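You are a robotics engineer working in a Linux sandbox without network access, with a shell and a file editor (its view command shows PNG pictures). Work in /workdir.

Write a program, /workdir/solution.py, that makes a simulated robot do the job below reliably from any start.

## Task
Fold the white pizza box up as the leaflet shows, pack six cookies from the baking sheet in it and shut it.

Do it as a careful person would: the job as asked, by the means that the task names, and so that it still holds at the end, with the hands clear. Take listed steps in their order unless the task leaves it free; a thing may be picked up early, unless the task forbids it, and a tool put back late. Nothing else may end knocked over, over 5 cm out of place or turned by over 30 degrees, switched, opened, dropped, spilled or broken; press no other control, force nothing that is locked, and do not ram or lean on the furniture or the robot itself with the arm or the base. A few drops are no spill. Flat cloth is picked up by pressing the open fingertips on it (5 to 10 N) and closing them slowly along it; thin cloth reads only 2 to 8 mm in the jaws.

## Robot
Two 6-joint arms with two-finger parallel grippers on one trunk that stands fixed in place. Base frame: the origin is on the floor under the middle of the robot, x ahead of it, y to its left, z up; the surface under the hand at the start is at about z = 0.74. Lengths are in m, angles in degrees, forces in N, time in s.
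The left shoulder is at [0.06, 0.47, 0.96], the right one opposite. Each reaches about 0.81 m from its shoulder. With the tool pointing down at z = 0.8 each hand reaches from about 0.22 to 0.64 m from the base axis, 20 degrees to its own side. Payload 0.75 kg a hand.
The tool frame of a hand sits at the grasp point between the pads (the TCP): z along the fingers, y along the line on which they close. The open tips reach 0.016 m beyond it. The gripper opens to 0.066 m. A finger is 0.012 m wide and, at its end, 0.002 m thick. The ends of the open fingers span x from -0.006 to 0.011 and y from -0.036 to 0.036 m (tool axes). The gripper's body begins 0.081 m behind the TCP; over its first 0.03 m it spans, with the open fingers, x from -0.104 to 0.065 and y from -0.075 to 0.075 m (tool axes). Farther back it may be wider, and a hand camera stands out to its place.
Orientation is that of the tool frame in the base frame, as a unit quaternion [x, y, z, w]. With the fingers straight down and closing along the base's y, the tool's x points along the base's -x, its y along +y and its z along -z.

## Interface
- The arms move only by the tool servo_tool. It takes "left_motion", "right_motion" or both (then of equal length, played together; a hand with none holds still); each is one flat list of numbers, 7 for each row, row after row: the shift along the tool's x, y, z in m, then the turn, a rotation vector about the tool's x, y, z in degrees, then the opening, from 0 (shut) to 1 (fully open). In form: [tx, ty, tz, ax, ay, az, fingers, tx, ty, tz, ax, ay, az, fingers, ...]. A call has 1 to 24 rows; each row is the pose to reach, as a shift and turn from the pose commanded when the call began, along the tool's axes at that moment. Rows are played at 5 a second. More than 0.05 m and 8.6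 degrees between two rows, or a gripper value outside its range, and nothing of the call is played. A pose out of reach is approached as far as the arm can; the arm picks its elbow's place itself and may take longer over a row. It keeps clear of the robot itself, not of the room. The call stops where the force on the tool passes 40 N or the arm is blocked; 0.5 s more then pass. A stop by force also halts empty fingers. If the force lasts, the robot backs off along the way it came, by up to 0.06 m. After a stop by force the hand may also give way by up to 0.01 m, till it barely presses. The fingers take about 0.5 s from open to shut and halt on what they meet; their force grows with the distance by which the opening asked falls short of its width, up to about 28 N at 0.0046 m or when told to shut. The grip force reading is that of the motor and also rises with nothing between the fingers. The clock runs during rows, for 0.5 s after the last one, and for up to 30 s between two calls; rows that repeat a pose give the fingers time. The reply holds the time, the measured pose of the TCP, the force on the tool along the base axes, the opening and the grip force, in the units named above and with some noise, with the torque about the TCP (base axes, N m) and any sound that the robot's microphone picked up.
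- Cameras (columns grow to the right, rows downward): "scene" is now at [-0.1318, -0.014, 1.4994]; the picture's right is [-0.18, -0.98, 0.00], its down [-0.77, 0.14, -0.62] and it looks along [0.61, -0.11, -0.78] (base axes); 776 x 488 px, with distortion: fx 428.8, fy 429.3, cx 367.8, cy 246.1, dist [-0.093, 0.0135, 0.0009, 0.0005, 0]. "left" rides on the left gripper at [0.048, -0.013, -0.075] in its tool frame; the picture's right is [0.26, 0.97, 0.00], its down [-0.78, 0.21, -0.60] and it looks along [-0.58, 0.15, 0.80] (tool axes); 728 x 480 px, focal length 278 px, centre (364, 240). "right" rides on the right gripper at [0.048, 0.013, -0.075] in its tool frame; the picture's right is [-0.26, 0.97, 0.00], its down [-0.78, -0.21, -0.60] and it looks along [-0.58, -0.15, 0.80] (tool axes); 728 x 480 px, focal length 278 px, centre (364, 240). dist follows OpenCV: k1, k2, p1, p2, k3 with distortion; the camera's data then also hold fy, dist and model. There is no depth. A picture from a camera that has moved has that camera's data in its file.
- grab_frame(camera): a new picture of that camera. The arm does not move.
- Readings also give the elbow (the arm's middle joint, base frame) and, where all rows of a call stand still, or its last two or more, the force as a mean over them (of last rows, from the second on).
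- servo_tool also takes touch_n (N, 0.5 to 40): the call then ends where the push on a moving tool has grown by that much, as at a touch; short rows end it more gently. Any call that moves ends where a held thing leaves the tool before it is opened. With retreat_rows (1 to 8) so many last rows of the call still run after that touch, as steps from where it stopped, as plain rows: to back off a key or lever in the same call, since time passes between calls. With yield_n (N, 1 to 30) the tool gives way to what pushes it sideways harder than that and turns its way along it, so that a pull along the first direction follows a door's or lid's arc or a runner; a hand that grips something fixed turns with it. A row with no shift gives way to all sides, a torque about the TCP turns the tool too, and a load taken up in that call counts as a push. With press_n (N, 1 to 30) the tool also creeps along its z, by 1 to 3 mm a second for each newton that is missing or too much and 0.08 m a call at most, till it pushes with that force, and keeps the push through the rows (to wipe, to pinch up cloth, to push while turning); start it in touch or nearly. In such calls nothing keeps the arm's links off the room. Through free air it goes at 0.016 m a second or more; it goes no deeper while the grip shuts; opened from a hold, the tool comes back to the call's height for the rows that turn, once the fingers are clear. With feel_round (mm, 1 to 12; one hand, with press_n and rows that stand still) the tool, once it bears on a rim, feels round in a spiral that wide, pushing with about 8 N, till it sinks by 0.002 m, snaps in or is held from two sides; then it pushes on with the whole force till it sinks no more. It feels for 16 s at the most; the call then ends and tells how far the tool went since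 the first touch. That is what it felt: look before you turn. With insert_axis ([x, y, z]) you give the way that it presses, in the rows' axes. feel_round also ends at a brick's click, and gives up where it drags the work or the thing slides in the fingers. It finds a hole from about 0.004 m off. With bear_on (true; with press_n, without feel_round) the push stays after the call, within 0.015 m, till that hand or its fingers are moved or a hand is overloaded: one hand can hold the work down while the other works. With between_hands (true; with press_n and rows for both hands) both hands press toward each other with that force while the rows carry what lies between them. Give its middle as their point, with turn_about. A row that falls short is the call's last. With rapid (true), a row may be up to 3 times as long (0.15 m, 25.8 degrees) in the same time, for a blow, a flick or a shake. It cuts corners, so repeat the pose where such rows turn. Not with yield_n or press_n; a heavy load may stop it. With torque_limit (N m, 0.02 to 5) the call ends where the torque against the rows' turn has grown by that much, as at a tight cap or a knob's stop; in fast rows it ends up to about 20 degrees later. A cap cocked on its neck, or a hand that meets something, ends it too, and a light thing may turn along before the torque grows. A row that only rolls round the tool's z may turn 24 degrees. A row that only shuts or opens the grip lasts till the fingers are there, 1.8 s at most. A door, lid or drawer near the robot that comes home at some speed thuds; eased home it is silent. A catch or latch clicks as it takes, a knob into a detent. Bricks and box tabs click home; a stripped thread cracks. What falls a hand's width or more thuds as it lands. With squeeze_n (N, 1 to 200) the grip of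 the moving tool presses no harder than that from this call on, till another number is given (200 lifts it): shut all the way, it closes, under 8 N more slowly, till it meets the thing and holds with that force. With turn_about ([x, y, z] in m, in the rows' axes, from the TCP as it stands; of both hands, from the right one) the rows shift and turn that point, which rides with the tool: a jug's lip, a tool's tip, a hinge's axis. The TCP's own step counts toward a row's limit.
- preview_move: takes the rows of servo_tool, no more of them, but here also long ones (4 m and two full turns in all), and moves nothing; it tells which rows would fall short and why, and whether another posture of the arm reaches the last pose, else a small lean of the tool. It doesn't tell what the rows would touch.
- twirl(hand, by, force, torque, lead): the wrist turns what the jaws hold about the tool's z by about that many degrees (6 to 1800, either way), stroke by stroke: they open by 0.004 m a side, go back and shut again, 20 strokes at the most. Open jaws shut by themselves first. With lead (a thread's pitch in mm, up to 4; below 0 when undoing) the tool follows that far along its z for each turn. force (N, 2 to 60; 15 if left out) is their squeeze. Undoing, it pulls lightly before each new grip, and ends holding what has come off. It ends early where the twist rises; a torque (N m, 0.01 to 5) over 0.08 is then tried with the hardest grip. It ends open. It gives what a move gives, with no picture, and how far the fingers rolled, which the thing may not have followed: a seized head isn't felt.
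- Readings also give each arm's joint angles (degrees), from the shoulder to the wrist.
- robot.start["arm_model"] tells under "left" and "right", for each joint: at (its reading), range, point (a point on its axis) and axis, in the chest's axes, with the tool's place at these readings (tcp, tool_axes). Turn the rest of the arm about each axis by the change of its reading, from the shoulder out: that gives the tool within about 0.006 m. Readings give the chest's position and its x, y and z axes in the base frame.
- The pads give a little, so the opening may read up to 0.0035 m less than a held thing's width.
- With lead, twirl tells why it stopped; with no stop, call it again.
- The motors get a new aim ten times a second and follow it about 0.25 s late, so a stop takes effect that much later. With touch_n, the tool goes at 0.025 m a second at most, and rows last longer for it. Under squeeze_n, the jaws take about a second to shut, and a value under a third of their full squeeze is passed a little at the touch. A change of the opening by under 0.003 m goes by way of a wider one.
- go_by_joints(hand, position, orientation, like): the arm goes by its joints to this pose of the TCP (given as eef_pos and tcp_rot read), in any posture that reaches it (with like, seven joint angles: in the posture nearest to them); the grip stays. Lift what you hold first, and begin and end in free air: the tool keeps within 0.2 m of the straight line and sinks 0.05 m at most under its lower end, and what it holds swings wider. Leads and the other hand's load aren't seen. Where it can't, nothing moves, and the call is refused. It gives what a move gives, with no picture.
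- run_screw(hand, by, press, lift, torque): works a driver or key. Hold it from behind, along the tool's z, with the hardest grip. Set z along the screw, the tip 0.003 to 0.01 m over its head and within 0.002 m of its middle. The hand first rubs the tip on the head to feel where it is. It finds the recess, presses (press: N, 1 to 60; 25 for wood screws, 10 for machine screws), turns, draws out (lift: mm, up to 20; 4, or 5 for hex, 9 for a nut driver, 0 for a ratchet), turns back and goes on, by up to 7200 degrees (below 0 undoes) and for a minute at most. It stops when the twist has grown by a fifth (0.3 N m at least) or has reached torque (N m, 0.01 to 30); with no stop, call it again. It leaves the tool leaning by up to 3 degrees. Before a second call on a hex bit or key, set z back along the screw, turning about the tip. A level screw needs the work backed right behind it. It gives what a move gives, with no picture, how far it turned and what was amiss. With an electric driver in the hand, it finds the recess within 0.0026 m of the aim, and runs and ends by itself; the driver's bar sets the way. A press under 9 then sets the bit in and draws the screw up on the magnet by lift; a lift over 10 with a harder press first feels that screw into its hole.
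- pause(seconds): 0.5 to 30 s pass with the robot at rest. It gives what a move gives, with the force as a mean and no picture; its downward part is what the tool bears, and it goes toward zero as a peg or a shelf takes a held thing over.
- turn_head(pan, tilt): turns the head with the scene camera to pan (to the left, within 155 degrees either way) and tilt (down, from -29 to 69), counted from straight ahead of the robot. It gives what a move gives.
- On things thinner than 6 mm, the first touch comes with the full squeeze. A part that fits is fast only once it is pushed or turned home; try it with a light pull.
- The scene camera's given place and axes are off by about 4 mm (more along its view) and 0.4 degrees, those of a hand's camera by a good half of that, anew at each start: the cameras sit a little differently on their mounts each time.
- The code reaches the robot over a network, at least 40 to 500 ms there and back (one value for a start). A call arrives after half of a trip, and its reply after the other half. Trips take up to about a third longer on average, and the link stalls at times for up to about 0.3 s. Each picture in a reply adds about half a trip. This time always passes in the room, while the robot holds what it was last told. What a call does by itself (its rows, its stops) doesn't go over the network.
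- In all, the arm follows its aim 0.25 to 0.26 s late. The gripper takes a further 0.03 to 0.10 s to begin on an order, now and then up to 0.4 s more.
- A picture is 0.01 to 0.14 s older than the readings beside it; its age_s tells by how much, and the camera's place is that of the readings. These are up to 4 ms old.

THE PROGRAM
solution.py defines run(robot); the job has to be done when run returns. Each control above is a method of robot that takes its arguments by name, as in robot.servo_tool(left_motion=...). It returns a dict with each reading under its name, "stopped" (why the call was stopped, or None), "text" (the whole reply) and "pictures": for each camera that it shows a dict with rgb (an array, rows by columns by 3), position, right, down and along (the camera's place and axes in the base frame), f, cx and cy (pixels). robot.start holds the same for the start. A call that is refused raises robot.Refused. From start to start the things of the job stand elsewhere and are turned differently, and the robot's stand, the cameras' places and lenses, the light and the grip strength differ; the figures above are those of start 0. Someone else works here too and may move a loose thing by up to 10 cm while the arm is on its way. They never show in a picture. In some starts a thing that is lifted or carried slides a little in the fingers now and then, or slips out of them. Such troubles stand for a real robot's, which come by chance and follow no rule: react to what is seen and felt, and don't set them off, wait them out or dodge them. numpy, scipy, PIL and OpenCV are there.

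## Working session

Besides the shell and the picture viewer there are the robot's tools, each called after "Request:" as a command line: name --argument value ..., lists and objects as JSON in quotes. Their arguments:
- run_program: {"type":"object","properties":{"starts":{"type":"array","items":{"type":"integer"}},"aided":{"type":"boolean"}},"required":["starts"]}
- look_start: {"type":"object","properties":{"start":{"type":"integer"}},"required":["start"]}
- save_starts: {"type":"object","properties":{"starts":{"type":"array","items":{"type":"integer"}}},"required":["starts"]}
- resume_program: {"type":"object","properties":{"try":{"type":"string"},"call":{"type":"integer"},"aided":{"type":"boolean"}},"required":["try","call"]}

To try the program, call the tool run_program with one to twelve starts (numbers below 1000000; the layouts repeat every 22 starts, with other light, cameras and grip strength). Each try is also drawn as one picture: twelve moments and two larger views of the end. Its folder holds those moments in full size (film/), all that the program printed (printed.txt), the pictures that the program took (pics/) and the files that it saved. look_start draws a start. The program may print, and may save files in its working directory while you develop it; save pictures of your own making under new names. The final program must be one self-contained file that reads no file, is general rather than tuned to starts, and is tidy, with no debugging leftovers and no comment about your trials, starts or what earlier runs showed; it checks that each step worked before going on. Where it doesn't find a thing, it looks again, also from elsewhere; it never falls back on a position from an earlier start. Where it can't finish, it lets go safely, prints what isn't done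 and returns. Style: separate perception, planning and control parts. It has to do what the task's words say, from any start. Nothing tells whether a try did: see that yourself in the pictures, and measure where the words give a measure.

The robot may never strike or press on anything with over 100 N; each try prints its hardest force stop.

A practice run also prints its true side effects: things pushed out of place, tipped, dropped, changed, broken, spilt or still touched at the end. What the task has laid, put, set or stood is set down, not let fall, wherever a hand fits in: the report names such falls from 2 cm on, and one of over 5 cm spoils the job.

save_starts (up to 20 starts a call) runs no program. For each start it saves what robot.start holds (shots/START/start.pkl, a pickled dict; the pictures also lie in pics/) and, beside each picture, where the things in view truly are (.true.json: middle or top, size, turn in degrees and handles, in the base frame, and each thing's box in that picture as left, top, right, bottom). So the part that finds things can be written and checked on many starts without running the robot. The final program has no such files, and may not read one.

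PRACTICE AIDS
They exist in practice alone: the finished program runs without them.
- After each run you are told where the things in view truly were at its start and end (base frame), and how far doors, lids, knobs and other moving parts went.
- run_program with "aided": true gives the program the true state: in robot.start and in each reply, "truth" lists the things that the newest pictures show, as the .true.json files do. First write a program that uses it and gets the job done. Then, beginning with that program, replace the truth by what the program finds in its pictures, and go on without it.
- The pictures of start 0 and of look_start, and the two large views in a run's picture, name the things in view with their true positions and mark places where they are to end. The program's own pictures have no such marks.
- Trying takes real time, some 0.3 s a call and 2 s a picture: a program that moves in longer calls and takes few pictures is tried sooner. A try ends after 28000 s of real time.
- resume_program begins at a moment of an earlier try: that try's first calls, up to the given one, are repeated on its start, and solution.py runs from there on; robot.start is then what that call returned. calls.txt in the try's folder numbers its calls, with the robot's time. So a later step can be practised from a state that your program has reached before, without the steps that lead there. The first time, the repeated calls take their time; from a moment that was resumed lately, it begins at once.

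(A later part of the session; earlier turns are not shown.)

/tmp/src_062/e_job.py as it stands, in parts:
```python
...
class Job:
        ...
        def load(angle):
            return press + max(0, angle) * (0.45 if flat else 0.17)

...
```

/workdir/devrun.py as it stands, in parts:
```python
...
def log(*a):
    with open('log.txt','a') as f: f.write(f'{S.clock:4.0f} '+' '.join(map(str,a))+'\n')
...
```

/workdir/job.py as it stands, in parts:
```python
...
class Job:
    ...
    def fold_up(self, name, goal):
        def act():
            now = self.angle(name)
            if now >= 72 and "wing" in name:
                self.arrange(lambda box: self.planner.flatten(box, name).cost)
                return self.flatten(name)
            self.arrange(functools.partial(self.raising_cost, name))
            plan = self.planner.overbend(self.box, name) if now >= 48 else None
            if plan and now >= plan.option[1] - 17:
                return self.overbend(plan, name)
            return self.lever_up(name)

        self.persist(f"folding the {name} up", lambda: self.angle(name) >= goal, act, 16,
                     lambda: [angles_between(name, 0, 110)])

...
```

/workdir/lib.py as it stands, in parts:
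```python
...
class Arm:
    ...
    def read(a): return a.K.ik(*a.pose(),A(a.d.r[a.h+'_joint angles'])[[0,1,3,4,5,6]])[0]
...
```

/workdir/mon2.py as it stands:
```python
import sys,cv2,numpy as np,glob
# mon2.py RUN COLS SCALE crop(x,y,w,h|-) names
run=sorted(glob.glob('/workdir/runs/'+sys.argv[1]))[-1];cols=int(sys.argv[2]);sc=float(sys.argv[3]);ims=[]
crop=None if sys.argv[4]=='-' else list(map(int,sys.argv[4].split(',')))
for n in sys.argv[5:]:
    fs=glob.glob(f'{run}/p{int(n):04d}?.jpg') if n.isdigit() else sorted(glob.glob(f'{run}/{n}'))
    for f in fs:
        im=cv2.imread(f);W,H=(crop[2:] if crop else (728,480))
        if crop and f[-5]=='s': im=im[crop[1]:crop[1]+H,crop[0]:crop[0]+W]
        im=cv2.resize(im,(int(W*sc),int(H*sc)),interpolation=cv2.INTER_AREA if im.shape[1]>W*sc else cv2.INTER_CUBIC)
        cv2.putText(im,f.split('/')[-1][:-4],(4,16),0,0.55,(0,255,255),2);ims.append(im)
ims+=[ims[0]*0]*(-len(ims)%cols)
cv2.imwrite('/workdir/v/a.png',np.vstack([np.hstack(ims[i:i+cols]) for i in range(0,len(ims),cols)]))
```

```bash
cd /workdir && grep -v " L w\|seat rise\|sight [rl]" runs/062_start1/log.txt | sed -E 's/ +/ /g; s/folding the //' | cut -c1-120 | awk '$1>130' | head -44; echo; awk '/shutting the lid/{f=1} f' runs/062_start5/log.txt | sed -E 's/stopped in //; s/\(the readings.*//; s/; the commanded.*//; s/ +/ /g' | cut -c1-140 | head -40
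```

```text
 143 look#76r m0.87 (339,-82,157)[11 -7 0] ls=-0/0 BAD | [-0 0 0][0.0 -0.0 -0.0]
 160 look#87r m0.87 (349,-84,156)[11 -7 0] ls=4/5 BAD | [-0 1 0][0.0 -0.0 0.0]
 176 look#97r m0.86 (342,-82,156)[11 -7 0] ls=15/16 BAD | [0 -0 0][-0.1 -0.0 0.0]
 192 look#107r m0.86 (340,-81,156)[11 -7 0] ls=26/27 BAD | [0 -0 0][-0.0 0.0 0.0]
 208 look#117r m0.84 (342,-80,157)[10 -7 -0] ls=57/55 BAD | [0 1 -0][0.0 -0.1 -0.1]
 208 plan overbend r (ls,58,136,0,1) c1
 212 look#120r m0.84 (342,-80,157)[10 -7 -0] BAD | [-1 2 0][-0.0 -0.2 -0.0]
 218 shut r 1.8
 248 look#129r m0.80 (346,-83,156)[11 -7 0] ls=83/81 BAD | [-1 1 -0][-0.0 -0.0 -0.0]
 248 ## right side up
 248 plan both_ends r (ls,0.06,-1,0,0) c1
 258 look#132r m0.81 (346,-83,156)[11 -7 0] BAD | [0 0 0][0.0 -0.1 -0.1]
 263 shut r 1.7
 268 look#139r m0.82 (450,-83,179)[11 -7 -0] BAD | [-1 1 -0][0.1 -0.2 -0.1]
 268 plan lever r (rs,0,1) c1
 273 look#142r m0.84 (450,-83,179)[11 -7 -0] BAD | [1 -0 -0][-0.2 -0.1 -0.3]
 290 look#153r m0.82 (455,-83,177)[11 -7 -1] rs=6/6 BAD | [-0 -1 -0][-0.1 -0.1 -0.1]
 306 look#163r m0.79 (459,-82,177)[11 -7 -0] rs=21/21 BAD | [-1 -1 -0][-0.1 -0.2 -0.1]
 317 SHORT right hand out of reach, approached as far as the arm can: row 20 (row 20: joint 2 at its end (1 is at the sh
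 320 look#172r m0.75 (462,-83,177)[10 -7 -0] rs=38/38 BAD | [-0 -1 -0][-0.1 -0.1 -0.1]
 327 !! right side up: the right arm cannot reach
 335 look#182 m0.76 (470,-82,176)[11 -7 0] rs=38 BAD | 
 335 plan lever r (rs,0.02,1) c1
 354 look#185r m0.78 (469,-82,176)[10 -7 0] BAD | [-1 -1 0][-0.1 -0.0 -0.1]
 361 !! right side up: the right arm cannot reach
 370 look#195 m0.77 (477,-80,176)[10 -6 0] rs=37 BAD | 
 370 plan both_ends r (ls,0.06,1,0,0) c78
 405 look#198r m0.76 (478,-80,176)[11 -6 0] BAD | [-1 -0 1][-0.2 -0.0 0.3]
 411 shut r 1.6
 414 look#205r m0.78 (455,-83,179)[10 -7 -0] BAD | [-0 0 0][-0.1 -0.1 0.2]
 414 plan lever r (rs,0,1) c1
 423 look#209r m0.78 (455,-83,179)[10 -7 0] ls=86/81 BAD | [-0 -1 0][-0.1 -0.0 -0.2]
 430 !! right side up: the right arm cannot reach
 438 look#219 m0.80 (474,-83,177)[11 -7 -0] rs=37 BAD | 
 438 plan lever r (rs,0.02,1) c1
 460 look#222r m0.79 (473,-83,177)[10 -7 -0] BAD | [-0 -1 0][-0.1 -0.0 -0.1]
 467 !! right side up: the right arm cannot reach
 475 look#232 m0.76 (488,-83,176)[10 -6 0] rs=37 BAD | 
 475 plan both_ends r (ls,0.06,1,0,0) c134
 475 !! right side up: out of reach
 475 look#233 m0.76 (488,-83,176)[10 -6 0] rs=37 BAD | 
 475 plan both_ends r (ls,0.06,1,0,0) c134
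 475 !! right side up: out of reach
 475 look#234 m0.76 (488,-83,176)[10 -6 0] rs=37 BAD | 

1196 ## shutting the lid
1196 plan both_ends r (rs,0,1,0,0) c1
1204 look#750r m0.62 (457,-107,180)[-1 5 1] rfe=84/90 ls=94/89 | [-1 0 -0][-0.0 0.1 0.0]
1208 shut r 1.7
1212 look#756r m0.64 (414,-178,181)[0 4 0] ls=94/89 | [-1 -0 -0][-0.0 -0.0 0.0]
1212 > anchor
1212 plan anchor l (35,15,30) c3
1220 look#760l m0.64 (415,-178,181)[1 4 0] ls=95/89 | 
1224 > raise_lid
1224 plan raise_lid r (45,1) c2
1227 look#766r m0.62 (415,-179,181)[-0 4 0] | [1 2 0][-0.2 0.1 0.0]
1233 shut r 2.8
1252 look#775 m0.58 (416,-179,181)[1 5 0] bw=22 l=8 lf=81/80 rlw=95/90 ls=96/90 | 
1252 > sweep_lid
1259 #777 r [-43 342 74] e [-1 0 -0] F [-0 0 2] w0 (415,-184,181) l=-1 lf=80 llw=94
1264 #779 r [-40 211 181] e [2 -1 -2] F [-2 1 -2] w0 (415,-184,181) l=3 lf=80 llw=94
1267 #781 r [-41 82 178] e [0 1 0] F [2 2 2] w0 (415,-184,181) l=10 lf=80 llw=94
1269 #783 r [-42 24 123] e [-1 1 1] F [4 3 1] w0 (415,-184,181) l=46 lf=80 llw=94
1271 #785 l [29 -179 124] e [-1 1 1] F [-3 4 -2] w0 (415,-184,181) bw=90 l=46 lf=80 llw=94 rlw=90
1273 #787 r [-41 1 90] e [-1 -0 0] F [4 3 2] w0 (416,-184,181) bw=90 l=68 lf=80 llw=94 rlw=90
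1273 > tuck_lid
1278 #789 l [27 -68 128] e [2 1 0] F [-1 1 1] w48 (416,-184,181) bw=90 l=68 lf=80 llw=94 rlw=90
1278 look#792l m0.58 (416,-179,181)[0 5 0] bw=89/90 l=69/68 lf=77/80 rlw=94/90 ls=96/90 lbe=86/90 | 
1280 #794 l [26 -70 128] e [1 0 0] F [-5 11 -0] w48 (416,-184,181) bw=90 l=68 lf=80 llw=94 rlw=90
1282 #797 l [26 -81 96] e [0 0 2] F [-5 10 -1] w48 (416,-184,181) l=71 lf=80 llw=94
1284 #800 l [26 -83 93] e [0 -2 -1] F [4 -7 0] w48 (416,-184,181) l=72 lf=80 llw=94
1285 #803 r [-41 58 113] e [1 -2 -1] F [-4 -1 -3] w0 (416,-184,181) l=72 lf=80 llw=94
1287 #806 r [-0 135 52] e [1 0 2] F [-1 -1 2] w60 (416,-184,181) bw=90 lf=80
1289 #809 r [-2 130 32] e [-1 0 -1] F [3 1 2] w60 (416,-184,181) bw=90 lf=80
1290 #812 r [-1 106 37] e [-0 2 -1] F [4 3 1] w60 (416,-183,181) bw=90 lf=80
1292 #815 r [-2 105 37] e [-1 1 -0] F [3 3 2] w60 (416,-182,181) bw=90 lf=80
1293 #818 l [21 -72 87] e [-4 -3 -2] F [4 -10 1] w48 (416,-181,181) bw=90 l=74 lf=93
1295 #821 l [21 -66 82] e [-4 -3 -0] F [5 -12 1] w48 (416,-181,181) bw=90 l=75 lf=108
1297 #824 l [21 -65 83] e [-4 -2 0] F [2 -12 1] w48 (416,-181,181) bw=90 l=75 lf=109
1298 #827 l [22 -65 75] e [-3 -0 1] F [-6 8 -1] w48 (416,-181,181) bw=89 l=78 lf=112
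1300 #830 l [22 -66 71] e [-2 0 4] F [-4 4 1] w49 (415,-181,181) bw=89 l=80 lf=112
1302 #833 l [23 -73 65] e [7 4 -2] F [-5 9 -2] w48 (408,-179,182) bw=90 lf=98
1304 #836 l [26 -82 65] e [10 5 0] F [-3 10 -2] w48 (407,-179,182) bw=90 lf=95
1306 #839 l [21 -83 58] e [6 4 4] F [4 -4 9] w48 (407,-179,182) bw=90 lf=94
1308 #842 l [17 -83 59] e [-4 6 18] F [3 -2 19] w48 (412,-180,181) bw=90 lf=95
```

```bash
cd /workdir && awk '$1>=1308' runs/062_start5/log.txt | sed -E 's/stopped in //; s/\(the readings.*//; s/; the commanded.*//; s/ +/ /g' | cut -c1-140 | head -14; python3 mon2.py 062_start5 3 0.7 - 828 831 834 837 840 843
```

```text
1308 #842 l [17 -83 59] e [-4 6 18] F [3 -2 19] w48 (412,-180,181) bw=90 lf=95
1330 #846 l [11 -93 115] e [-7 -10 -23] F [-0 1 -2] w48 (412,-180,181) bw=90 l=85 lf=94
1332 #849 r [-5 133 117] e [2 -5 -0] F [-2 -0 -3] w60 (412,-180,181) bw=85 l=72 lf=80
1341 look#853 m0.59 (413,-175,181)[1 5 0] bw=47/51 l=56/52 lf=78/80 | 
1341 > anchor
1341 plan anchor l (35,15,30) c7
1351 look#857l m0.58 (413,-174,182)[1 6 1] ls=94/90 | 
1354 > sweep_lid
1361 #863 r [-43 149 183] e [-2 -1 -1] F [-3 -0 2] w0 (413,-180,181) l=52 lf=80 llw=94
1363 #865 r [-40 87 154] e [1 1 1] F [1 1 2] w0 (413,-180,181) l=56 lf=80 llw=94
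1365 #867 r [-43 61 139] e [-2 4 4] F [6 4 5] w0 (413,-180,181) l=62 lf=80 llw=94
1367 #869 r [-43 57 137] e [-17 21 15] F [7 12 20] w0 (424,-174,187) l=61 lf=80 llw=94
1368 #871 l [-1 -146 124] e [-2 2 1] F [-2 5 -2] w0 (407,-146,191) bw=65 l=60 lf=80 llw=94
1371 #873 r [-35 92 83] e [10 -17 -7] F [5 6 13] w0 (381,-86,195) bw=66 l=60 lf=80 llw=93
```

View /workdir/v/a.png

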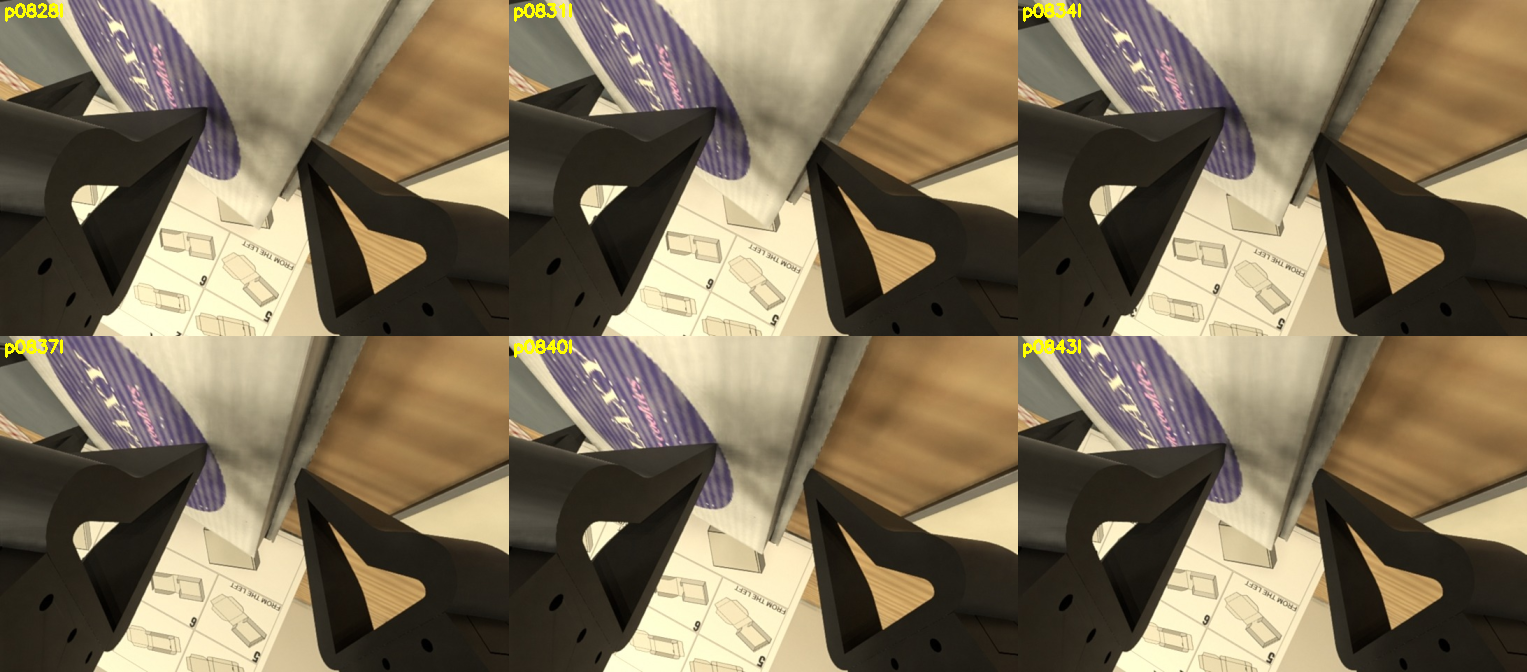

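```bash
cd /workdir && grep "count\| cookie \|near" runs/062_start5/log.txt | cut -c1-130 | tail -22; python3 - <<'E'
import cv2,numpy as np
ims=[]
for n in (748,775,830,842):
    import glob
    f=[g for k in range(n,n-6,-1) for g in glob.glob(f'/workdir/runs/062_start5/p{k:04d}s.jpg')][0]
    im=cv2.imread(f)[150:330,270:510];im=cv2.resize(im,None,fx=3,fy=3,interpolation=cv2.INTER_CUBIC);cv2.putText(im,f[-10:-4],(4,16),0,.6,(0,255,255),2);ims.append(im)
cv2.imwrite('/workdir/v/a.png',np.vstack([np.hstack(ims[:2]),np.hstack(ims[2:])]))
E
```

```text
1030   near 1 [3 0 0] err [-3 5 1]
1041   near 1 [-1 1 0] err [-3 5 0]
1053   count 8 ['[7 56]', '[-45 28]', '[57 32]']
1053  cookie r (15, 0, 0) (0, -20, 0) c11/0 [-0 -6]
1059   near 1 [1 -1 0] err [-5 3 1]
1083   count 8 ['[7 54]', '[-46 28]', '[4 -8]', '[56 30]']
1083  cookie l (0, 0, 0) (0, 0, 0) c0/0 [18 -156]
1087   near 1 [4 1 0] err [-3 5 1]
1097   near 1 [-1 1 0] err [-4 6 -0]
1110   count 8 ['[7 54]', '[-45 28]', '[4 -8]', '[57 30]']
1110  cookie r (20, 45, 0) (5, 0, 0) c5/0 [-52 -36]
1115   near 1 [4 -2 0] err [-4 3 1]
1126   near 1 [-3 0 0] err [-5 4 3]
1139   count 8 ['[4 -10]', '[8 54]', '[-44 28]', '[-48 -38]', '[58 30]']
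1139  cookie l (0, 0, 0) (0, -20, 0) c0/0 [20 -157]
1143   near 1 [3 2 0] err [-3 5 1]
1153   near 1 [-1 1 0] err [-3 7 1]
1166   count 8 ['[4 -8]', '[-44 28]', '[8 54]', '[-48 -38]', '[58 30]']
1166  cookie r (15, 20, 0) (0, -20, 0) c27/0 [52 -36]
1172   near 1 [2 -1 0] err [-4 4 1]
1184   near 1 [-6 -3 0] err [-6 -0 2]
1196   count 8 ['[4 -10]', '[-44 26]', '[54 -38]', '[8 54]', '[-48 -40]', '[58 30]']
```

View /workdir/v/a.png

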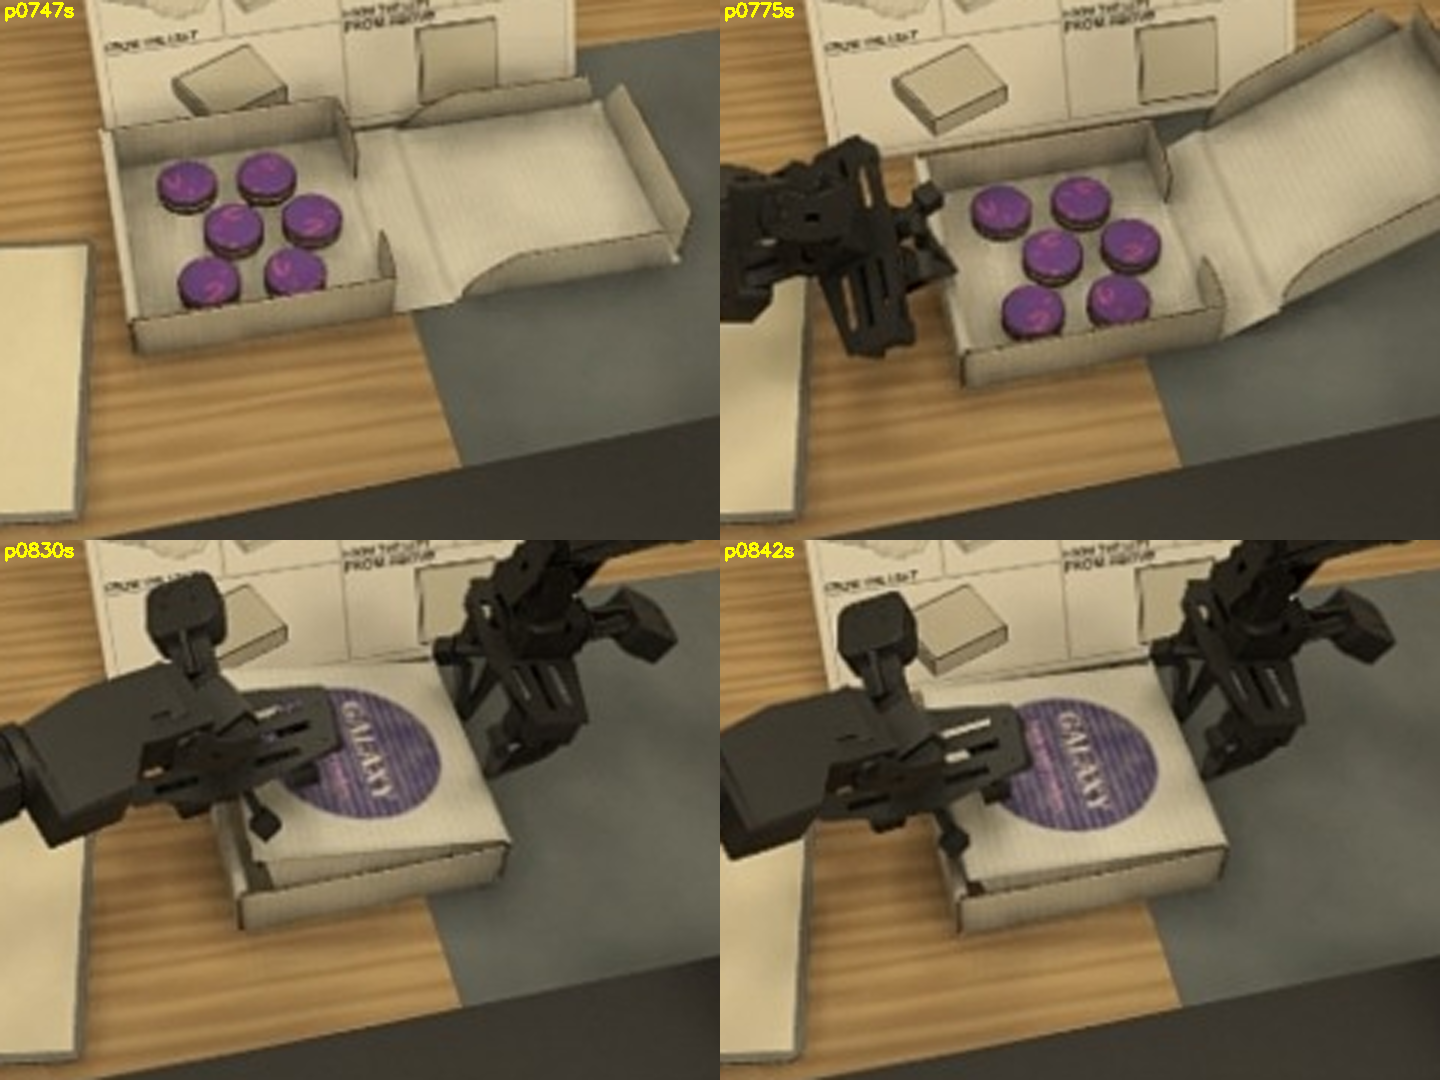

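```bash
cd /workdir && awk '/shutting the lid/{f=1} f' runs/062_start9/log.txt | sed -E 's/stopped in //; s/\(the readings.*//; s/; the commanded.*//; s/ +/ /g; s/ llw=[0-9]+$//; s/ llw=9[0-9] rlw=9[0-9]$//' | cut -c1-120 | head -64; grep -n "cannot be seen" -B12 src/b_perception.py | head -60; python3 - <<'E'
import pickle
st=pickle.load(open('/workdir/shots/1/start.pkl','rb'));print(st['arm_model']['right']['range'])
E
```

```text
1389 ## shutting the lid
1389 plan both_ends r (rs,0,1,0,0) c1
1401 look#725r m0.60 (462,-134,178)[3 -1 0] rfe=84/90 | [0 0 0][0.0 0.1 0.0]
1407 shut r 1.9
1412 look#732r m0.62 (388,-210,181)[3 -3 -0] ls=96/90 | [-0 -1 -1][-0.0 -0.0 -0.0]
1412 > anchor
1412 plan anchor l (35,0,0) c36
1422 look#736l m0.58 (389,-210,180)[4 -3 -1] ls=96/90 | 
1427 > raise_lid
1427 plan raise_lid r (45,1) c2
1431 look#742r m0.59 (388,-210,180)[3 -3 -1] ls=96/90 | [2 1 0][-0.1 0.3 0.0]
1438 shut r 2.3
1459 look#752 m0.51 (391,-210,181)[5 -3 0] bw=21 l=7 lf=67/62 ls=96/90 | 
1459 > sweep_lid
1466 #754 r [-44 349 67] e [1 -1 -2] F [0 0 2] w0 (386,-208,181) l=-1 lf=62
1471 #756 r [-46 224 184] e [-1 2 2] F [-5 2 -2] w0 (386,-208,181) l=3 lf=62
1475 #758 r [-46 89 177] e [-1 -0 -0] F [-0 1 3] w0 (386,-208,181) l=8 lf=62
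1478 #760 r [-45 31 124] e [-1 1 1] F [-0 1 2] w0 (386,-208,181) l=44 lf=62
1480 #762 l [-3 -171 124] e [1 0 1] F [-4 6 -2] w0 (386,-207,181) bw=90 l=44 lf=62
1483 #764 r [-45 9 90] e [-0 -1 0] F [3 2 3] w0 (386,-207,181) bw=90 l=67 lf=62
1483 > tuck_lid
1488 #766 l [20 -67 129] e [-0 0 -1] F [-1 1 2] w45 (386,-207,181) bw=90 l=68 lf=62
1488 look#769l m0.53 (389,-208,181)[3 -1 0] bw=91/90 l=67/68 lf=61/62 rlw=97/92 ls=96/90 | 
1493 #771 l [21 -72 133] e [-1 -1 1] F [-5 12 -0] w45 (386,-207,181) bw=90 l=68 lf=62
1496 #774 l [23 -82 99] e [1 0 1] F [-0 5 -1] w45 (386,-207,181) l=70 lf=62
1499 #777 r [-43 65 112] e [2 -2 -2] F [-5 -1 -3] w0 (386,-207,181) bw=90 l=70 lf=62
1502 #780 r [-6 141 53] e [-2 -0 3] F [-2 -1 2] w60 (386,-207,181) bw=90 l=70 lf=62
1504 #783 r [-4 137 32] e [0 0 -1] F [-1 -1 2] w60 (386,-207,181) bw=90 l=70 lf=62
1507 #786 r [-2 111 37] e [2 2 -1] F [3 2 2] w60 (386,-207,181) bw=90 l=69 lf=62
1509 #789 r [-3 111 37] e [1 1 -1] F [3 2 1] w60 (386,-207,181) bw=90 l=69 lf=62
1511 #792 l [19 -74 89] e [-3 -4 -3] F [3 -11 2] w45 (386,-207,181) bw=90 l=74 lf=78
1514 #795 l [17 -65 84] e [-4 -3 -2] F [3 -14 1] w46 (386,-207,181) bw=89 l=75 lf=101
1517 #798 l [18 -64 89] e [-4 -2 3] F [-5 9 -0] w46 (386,-207,181) bw=89 l=74 lf=101
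1520 #801 l [17 -64 76] e [-3 -0 0] F [-3 -2 3] w46 (385,-207,182) bw=88 l=79 lf=102
1522 #804 l [18 -66 69] e [-2 -0 1] F [-2 -1 3] w46 (385,-207,182) bw=88 l=82 lf=99
1525 #807 l [29 -70 68] e [14 6 -1] F [-2 11 -3] w45 (382,-205,183) bw=88 l=83 lf=92
1528 #810 l [23 -80 68] e [7 5 2] F [-3 10 -1] w45 (383,-203,183) bw=87 l=84 lf=91
1531 #813 l [17 -87 54] e [1 -1 -1] F [-0 2 2] w45 (383,-203,183) bw=87 l=89 lf=89
1534 #816 l [15 -87 40] e [-2 -2 -1] F [1 -8 2] w45 (384,-202,183) bw=87 l=93 lf=86
1557 #820 l [13 -88 121] e [-1 -2 0] F [-1 1 -3] w45 (384,-202,183) bw=88 l=94 lf=86
1560 #823 r [1 144 118] e [1 -1 1] F [-0 -0 -4] w60 (384,-202,183) bw=88 l=94 lf=86
1570 look#827 m0.61 (389,-206,183)[5 -4 -0] bw=91/88 l=96/94 lf=90 rlw=97/92 ERR the lid cannot be seen | 
1570 !! shutting the lid: the lid cannot be seen
1570 look#828 m0.62 (389,-207,183)[5 -5 -0] bw=92/88 l=95/94 lf=90 rlw=97/92 ERR the lid cannot be seen | 
1579 look#831r m0.60 (388,-208,182)[4 -6 -1] fw=97/89 bw=93/88 l=91/94 lf=90/86 rlw=97/92 ls=100/90 ERR the lid cannot b
1587 look#834r m0.62 (389,-207,183) bw=92/88 l=90/94 lf=90/86 rlw=97/92 ls=100/90 | [-1 -1 -1][-0.1 0.1 -0.0]
1587 !! Done: the box is folded, packed with six cookies and shut.
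1599 end cpu 191 calls 838
513-
514-    def look(self, arm=None, guesses=(), give=3.0):
515-        """Update the box from the scene camera and, if an arm is given, from that hand's too."""
516-        views = [View(self.picture("scene"), *self.scene_pose, (0.5 * MM, 0.03))]
517-        if arm:
518-            view, angles = self.hand_view(arm)
519-            views.append(view)
520-        seen = track(views, self.box, guesses, give)
521-        if seen.match < 0.5:
522-            raise Setback("the box does not look as expected")
523-        for name in (next(iter(options[0])) for options in guesses):
524-            if seen.spread[name] > 4:
525:                raise Setback(f"the {name} cannot be seen")
[[-175.0, 175.0], [-104.0, 70.0], [0.0, 0.0], [2.0, 178.0], [-175.0, 175.0], [-105.0, 126.0], [-175.0, 175.0]]
```

```bash
cd /workdir && python3 - <<'E'
import re,glob
for f in sorted(glob.glob('runs/062_start*/log.txt')):
    L=open(f).read().split('\n');n=0
    for i,l in enumerate(L):
        m=re.search(r'STOP.*\((\w)\w+ hand\): the (\w+)',l)
        if m and m[2]=='force':
            o=[re.search(r'\[.*\] w',x)[0] for x in L[i+1:i+6] if re.search(r'#\d+ '+m[1]+' \[',x)][:2]
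            if len(o)==2 and n<4: print(f[9:17],m[1],m[2],o);n+=1
E
sed -n 270,276p runs/062_start19/calls.txt | cut -c1-400
```

```text
start11/ r force ['[-79 -91 58] e [0 -3 7] F [1 0 1] w', '[-82 -33 104] e [-3 -2 11] F [-5 -4 -2] w']
start13/ r force ['[-68 -87 59] e [-3 -2 8] F [-3 -2 3] w', '[-70 -28 100] e [-3 -0 7] F [-4 -4 -2] w']
start13/ r force ['[-62 -84 58] e [-1 0 7] F [5 3 -1] w', '[-64 -27 100] e [-2 -4 8] F [-6 -4 -2] w']
start19/ r force ['[-73 -92 62] e [-2 -5 11] F [2 2 2] w', '[-75 -34 107] e [-2 -2 10] F [-7 -5 -2] w']
start19/ r force ['[-69 -92 57] e [2 -4 6] F [2 2 1] w', '[-73 -37 106] e [-4 -4 13] F [-6 -6 -1] w']
start19/ r force ['[-67 -92 62] e [1 -6 11] F [2 2 0] w', '[-70 -33 108] e [-5 -2 11] F [-7 -5 -2] w']
start19/ r force ['[-71 -89 60] e [1 -4 9] F [2 1 2] w', '[-74 -31 106] e [-3 -2 12] F [-6 -5 -0] w']
start7/l r force ['[-67 -95 59] e [-1 -3 8] F [-0 1 1] w', '[-70 -40 106] e [-3 -3 12] F [-6 -5 -2] w']
start7/l r force ['[-62 -99 61] e [4 -7 10] F [1 1 1] w', '[-66 -42 109] e [-3 -3 13] F [-5 -5 -2] w']
start7/l r force ['[-61 -94 57] e [8 -5 6] F [1 1 1] w', '[-64 -37 105] e [-4 -3 14] F [-6 -5 -2] w']
start7/l r force ['[-62 -98 56] e [6 -4 5] F [1 1 1] w', '[-64 -40 104] e [-2 -3 12] F [-6 -7 -1] w']
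start8/l r force ['[-70 -99 65] e [-2 -7 14] F [1 0 2] w', '[-73 -42 110] e [-4 -2 10] F [-3 -4 -1] w']
start8/l r force ['[-67 -98 61] e [1 -6 10] F [-2 -2 1] w', '[-68 -42 106] e [-2 -4 10] F [-4 -3 -2] w']
start8/l r force ['[-82 -91 54] e [-2 1 3] F [3 2 1] w', '[-84 -34 98] e [-2 -2 10] F [-5 -4 -3] w']
270 642.0 s grab_frame
271 644.2 s servo_tool
272 644.7 s grab_frame
273 645.4 s grab_frame
274 646.9 s servo_tool
275 647.4 s grab_frame
276 648.1 s grab_frame
```

```bash
cd /workdir; wc -l src/*.py; cat src/c_control.py
```

```text
   188 src/a_geometry.py
   567 src/b_perception.py
   318 src/c_control.py
   542 src/d_planning.py
   581 src/e_job.py
  2196 total

# ============================================================================
# Control
# ============================================================================

OPEN = 0.066
TIP = vec(0.003, 0, 0.016)      # the middle of the fingertips, from the TCP

# A pose of the fingertips. `press` is a downward force (N), borne `lever` from their middle along the jaws.
Pose = namedtuple("Pose", "tip axes opening press lever", defaults=(None, None, None))
Chain = namedtuple("Chain", "tip axes jacobian points")
Row = namedtuple("Row", "tip axes opening angles drift press lever")


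def shifted(pose, shift=0.0, **changes):
    return pose._replace(tip=pose.tip + shift, **changes)


def backed(pose, distance, **changes):
    return shifted(pose, -pose.axes[:, 2] * distance, **changes)


class Stopped(Setback):
    """The robot ended a move early."""


class Slipped(Stopped):
    """What the fingers held has left them."""


class Link:
    """The robot's controls and its newest readings."""

    def __init__(self, robot):
        self.robot = robot
        self.readings = dict(robot.start)
        self.clicks = 0

    def call(self, control, **arguments):
        try:
            reply = getattr(self.robot, control)(**arguments)
        except self.robot.Refused as refusal:
            raise Setback(f"{control} was refused: {refusal}") from None
        self.readings.update(reply)
        self.clicks += reply["text"].count("click")
        return reply

    def wait(self, seconds):
        self.call("pause", seconds=seconds)


class Joints:
    """Kinematics of one six-joint arm with a spherical wrist."""

    USED = [0, 1, 3, 4, 5, 6]
    UPPER_ARM, FOREARM, HAND = vec(0.0595, 0, 0.3), 0.3, vec(0, 0, 0.1997) + TIP

    def __init__(self, start, hand):
        model = start["arm_model"][hand]
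        self.limits = np.array(model["range"])[self.USED]
        self.shoulder = vec(*model["point"][1]) + start["chest position"]
        self.signs = vec(-1, 1, 1, -1, 1, -1) if hand == "left" else np.ones(6)

    def forward(self, angles):
        q = angles * self.signs
        waist = rot_z(q[0])
        elbow = self.shoulder + waist @ rot_y(q[1]) @ self.UPPER_ARM
        forearm = waist @ rot_y(q[1] + q[2])
        wrist = elbow + forearm[:, 2] * self.FOREARM
        rolled = forearm @ rot_z(q[3])
        axes = rolled @ rot_y(q[4]) @ rot_z(q[5])
        tip = wrist + axes @ self.HAND
        points = np.array([self.shoulder, self.shoulder, elbow, wrist - forearm[:, 2] * 0.1, wrist,
                           wrist + axes[:, 2] * 0.1047])
        lines = np.array([UP, waist[:, 1], waist[:, 1], forearm[:, 2], rolled[:, 1], axes[:, 2]])
        lines *= self.signs[:, None]
        return Chain(tip, axes, np.c_[cross(lines, tip - points), lines].T, points)

    def inverse(self, tip, axes, near=None):
        """The joint angles for a pose, and by how much they miss it."""
        x, y, z = tip - axes @ self.HAND - self.shoulder
        upper, fore = math.hypot(*self.UPPER_ARM), self.FOREARM
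        kink = math.atan2(self.UPPER_ARM[0], self.UPPER_ARM[2])
        wanted = math.hypot(x, y, z)
        span = min(max(wanted, 0.06), upper + fore - 1e-4)
        waist = math.degrees(math.atan2(y, x))
        shoulder = math.degrees(math.atan2(math.hypot(x, y), z) - kink
                                - math.acos((upper ** 2 + span ** 2 - fore ** 2) / (2 * upper * span)))
        elbow = math.degrees(kink + math.pi - math.acos((upper ** 2 + fore ** 2 - span ** 2) / (2 * upper * fore)))
        rest = (rot_z(waist) @ rot_y(shoulder + elbow)).T @ axes
        wrist = [math.atan2(rest[1, 2], rest[0, 2]), math.acos(min(1, rest[2, 2])), math.atan2(rest[2, 1], -rest[2, 0])]
        angles = vec(waist, shoulder, elbow, *map(math.degrees, wrist)) * self.signs
        if near is not None:
            angles[3::2] += 360 * np.round((near[3::2] - angles[3::2]) / 360)
        allowed = np.minimum(np.maximum(angles, self.limits[:, 0]), self.limits[:, 1])
        return allowed, abs(wanted - span) + math.radians(np.abs(allowed - angles).max())


# Balls (x, y, z, radius) that cover the shut hand, from the fingertips. The first eight are the fingers'.
HAND_BALLS = MM * np.array(
    [(0, s * y, -z, r) for s in (1, -1) for y, z, r in ((1, 6, 5), (4, 20, 9), (9, 40, 15), (11, 65, 21))]
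    + [(0, y, -112, 24) for y in (-55, -20, 20, 55)]
    + [(45, 0, -98, 24), (40, 0, -125, 25), (-45, 0, -128, 31), (-76, 0, -128, 31)]
    + [(0, 0, -165, 40), (0, 0, -216, 45)])
BLOCK_END = 15      # the ball at the end of the hand's back block, whose corners stand out of it


def balls(chain, opening):
    hand = HAND_BALLS.copy()
    hand[:8, 1] += np.sign(hand[:8, 1]) * opening / 2
    hand[:, :3] = chain.tip + hand[:, :3] @ chain.axes.T
    return np.r_[hand, np.c_[np.linspace(chain.points[3], chain.points[2], 6), np.full(6, 0.042)]]


class Arm:
    """Drives one arm so that its true fingertips follow a path, allowing for its errors, sag and give."""

    GIVE = vec(0.9, 0.2, 0.2, 0.8, 0.37, 3.0)           # degrees a joint gives per N m
    SAG = vec(0, 1.04, 0.7, 3.2, 2.56, 0)               # degrees per kg m of the arm's own weight
    LAG = vec(0.1, 0.11, 0.23, 0.14, 0.22, 0.16)        # degrees a joint trails by friction
    LAG_BY_LOAD = vec(0, 0.62, 0.18, 0, 0, 0)

    def __init__(self, link, hand):
        self.link, self.hand = link, hand
        self.believed = Joints(link.readings, hand)     # the arm as the robot reads it
        self.joints = copy.copy(self.believed)          # the arm in the scene camera's frame
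        self.errors = np.zeros(14)      # joint offsets, the camera's shift (mm) and turn, the shoulder's shift (mm)
        self.drift = np.zeros(6)        # the way each joint last went, from -1 to 1
        self.opening, self.press, self.lever = min(OPEN, self.width()), 0.0, 0.0
        self.parked = False
        (tip, axes), camera = self.read_pose(), given_pose(link.readings["pictures"][hand])
        self.mount = (camera[0] - tip) @ axes, axes.T @ camera[1]
        self.settle()

    def correct(self, errors):
        self.errors = errors
        self.joints.shoulder = self.believed.shoulder + vec(*errors[12:], 0) * MM

    def reading(self, name):
        return self.link.readings[f"{self.hand}_{name}"]

    def width(self):
        return self.reading("gripper_width")

    def read_pose(self):
        axes = Rotation.from_quat(self.reading("tcp_rot")).as_matrix()
        return self.reading("eef_pos") + axes @ TIP, axes

    def angles(self, picture=None):
        """The joint angles by the newest readings, or by the given place of the camera in a picture."""
        tip, axes = self.read_pose()
        if picture:
            position, axes = given_pose(picture)
            axes = axes @ self.mount[1].T
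            tip = position - axes @ self.mount[0]
        return self.believed.inverse(tip, axes, np.array(self.reading("joint angles"))[Joints.USED])[0]

    def true_pose(self):
        return Pose(*self.joints.forward(self.angles() + self.errors[:6])[:2])

    def aim(self):
        return Pose(*self.joints.forward(self.aimed + self.errors[:6])[:2])

    def camera_pose(self, angles, errors):
        tip, axes = self.believed.forward(angles + errors[:6])[:2]
        return (tip + axes @ (self.mount[0] + errors[6:9] * MM) + vec(*errors[12:], 0) * MM,
                axes @ self.mount[1] @ turn(errors[9:12]))

    def body(self, angles=None, opening=None):
        """Hand and forearm as balls, both where they truly are and where the robot believes them to be."""
        angles = self.aimed + self.errors[:6] if angles is None else angles
        opening = self.opening if opening is None else opening
        return np.array([balls(self.joints.forward(angles), opening),
                         balls(self.believed.forward(angles - self.errors[:6]), opening)])

    def outline(self):
        points = self.joints.forward(self.aimed).points
        return np.r_[self.body()[0], np.c_[np.linspace(points[1], points[2], 7), np.full(7, 0.05)]]

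    def settle(self):
        """Take where the arm has come to rest as the start of the next move."""
        self.aimed = self.angles()
        self.commanded = self.command_for(self.aimed, self.drift, 0, 0)

    def command_for(self, angles, drift, press, lever):
        chain = self.believed.forward(angles)
        lines, load = chain.jacobian[3:].T, np.zeros(6)
        for centre, count, mass in ((chain.points[2], 2, 0.6), (chain.points[4], 4, 1.0),
                                    (chain.tip - chain.axes[:, 2] * 0.116, 6, 1.06)):
            load[:count] -= mass * cross(lines[:count], centre - chain.points[:count])[:, 2]
        trail = self.SAG * load - drift * (self.LAG + self.LAG_BY_LOAD * np.abs(load))
        torques = chain.jacobian.T @ np.r_[press * UP, cross(chain.axes[:, 1] * lever, press * UP)]
        return self.believed.forward(angles - trail - self.GIVE * torques)[:2]

    def rows_for(self, poses, step, swing):
        here, grip = self.aim(), vec(self.opening, self.press, self.lever)
        angles, drift, offsets, rows = self.aimed, self.drift, self.errors[:6], []
        for pose in poses:
            goal = vec(*(old if new is None else new for old, new in zip(grip, pose[2:])))
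            twist = turn_of(here.axes.T @ pose.axes)
            count = int(max(math.dist(here.tip, pose.tip) / step, np.linalg.norm(twist) / swing)) + 1
            for share in np.arange(1, count + 1) / count:
                true, miss = self.joints.inverse(here.tip + (pose.tip - here.tip) * share,
                                                 here.axes @ turn(twist * share), angles + offsets)
                if miss > 2 * MM:
                    raise Setback(f"the {self.hand} arm cannot reach")
                opening, press, lever = goal if share == 1 else grip + (goal - grip) * share
                drift, angles = np.clip(drift + (true - offsets - angles) / 0.15, -1, 1), true - offsets
                if press > 3:
                    drift[1] = 1
                rows.append(Row(*self.command_for(angles, drift, press, lever), opening, angles, drift, press, lever))
            here, grip = pose, goal
        return self.playable(rows)

    def playable(self, rows):
        """Split rows that are too long, and merge steps of the jaws too small to be made directly."""
        (tip, axes), out = self.commanded, []
        for row in rows:
            twist = turn_of(axes.T @ row.axes)
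            count = int(max(math.dist(tip, row.tip) / 0.045, np.linalg.norm(twist) / 8.3)) + 1
            out += [row._replace(tip=tip + (row.tip - tip) * share, axes=axes @ turn(twist * share))
                    for share in np.arange(1, count + 1) / count]
            tip, axes = row[:2]
        opening, least = self.opening, 3.2 * MM
        for i, row in enumerate(out):
            last = out[-1].opening
            wanted = last if all(abs(later.opening - last) < least for later in out[i:]) else row.opening
            opening = wanted if abs(wanted - opening) >= least else opening
            out[i] = row._replace(opening=opening)
        return out

    def move(self, poses, step=0.03, swing=7, hold=1, **options):
        """Go through these poses in rows of at most `step` and `swing`, then stand for `hold` rows."""
        rows = self.rows_for(poses, step, swing)
        rows += rows[-1:] * hold
        self.parked = False
        for first in range(0, len(rows), 24):
            part = rows[first:first + 24]
            tip, axes = self.commanded
            motion = [float(value) for row in part
                      for value in (*(row.tip - row.axes @ TIP - tip + axes @ TIP) @ axes, *turn_of(axes.T @ row.axes),
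                                    np.clip(row.opening / OPEN, 0, 1))]
            reply = self.link.call("servo_tool", **{self.hand + "_motion": motion}, **options)
            self.commanded = part[-1][:2]
            self.opening, self.aimed, self.drift, self.press, self.lever = part[-1][2:]
            if reply["stopped"] or "short" in reply["text"]:
                self.commanded, self.aimed, self.press = self.read_pose(), self.angles(), 0.0
                reason = reply["stopped"] or f"the {self.hand} arm fell short"
                raise (Slipped if "left the tool" in reason else Stopped)(reason)
        if self.press == 0:
            self.settle()

    def reach(self, pose, **options):
        """Move to a pose, and once more if the hand came to rest beside it."""
        self.move([pose], **options)
        if math.dist(self.true_pose().tip, pose.tip) > 1.2 * MM:
            self.move([pose], **options)

    def push(self, poses, **options):
        """Move through poses in which the card may slide out from between the fingers."""
        for _ in range(3):
            with contextlib.suppress(Slipped):
                return self.move(poses, **options)
            poses = poses[-1:]

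    def overhead(self, tip, axes, height, near):
        """A point at this height over the tip, drawn in toward the shoulder if it is out of reach."""
        outward = unit(vec(*(tip - self.joints.shoulder)[:2], 0))
        for back in np.arange(0, 0.12, 0.01):
            point = vec(*tip[:2], max(tip[2], height)) - outward * back
            angles, miss = self.joints.inverse(point, axes, near)
            if miss < 1e-4 and angles[2] > min(22, near[2] - 1):
                break
        return point, angles

    def travel(self, pose, height, hold=1):
        """Rise to `height`, swing over by the joints, and come down to the pose."""
        here = self.aim()
        start, first = self.overhead(here.tip, here.axes, height, self.aimed + self.errors[:6])
        end, last = self.overhead(pose.tip, pose.axes, height, self.joints.inverse(pose.tip, pose.axes)[0])
        way = [Pose(start, here.axes)] if start[2] > here.tip[2] + 2 * MM else []
        count = int(np.abs(last - first).max() / 25) + 1
        for share in np.arange(1, count + 1) / count:
            angles = first + (last - first) * share
            tip, axes = self.joints.forward(angles)[:2]
            level = start[2] + (end[2] - start[2]) * share
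            way.append(Pose(self.overhead(tip, axes, level, angles)[0], axes, pose.opening))
        self.move(way + [pose], step=0.04, swing=8, hold=hold)

    def shut(self, squeeze=200, opening=0.0):
        """Close the jaws, wait until they stand still, and give their width."""
        self.move([self.aim()._replace(opening=opening)], hold=3, squeeze_n=squeeze)
        for _ in range(5):
            before = self.width()
            if before < 4 * MM:
                break
            self.link.wait(0.5)
            if before - self.width() < 0.6 * MM:
                break
        return self.width()

    def let_go(self, opening, distance):
        here = self.aim()._replace(opening=min(OPEN, max(opening, self.width() + 0.012)))
        self.move([here, here, backed(here, distance)], hold=0)

    def withdraw(self):
        """From wherever the hand is: stop pressing, open, and back away by the first way that works."""
        here = self.aim()._replace(press=0)
        opening = min(OPEN, self.width() + 0.02)
        for ways in ([shifted(here, UP * 4 * MM)], [shifted(here, UP * 4 * MM, opening=opening)],
                     [backed(here, 0.05), shifted(here, UP * 0.05), backed(here, 0.025)]):
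            for way in ways:
                try:
                    self.move([way], hold=2)
                    break
                except Setback:
                    continue
```

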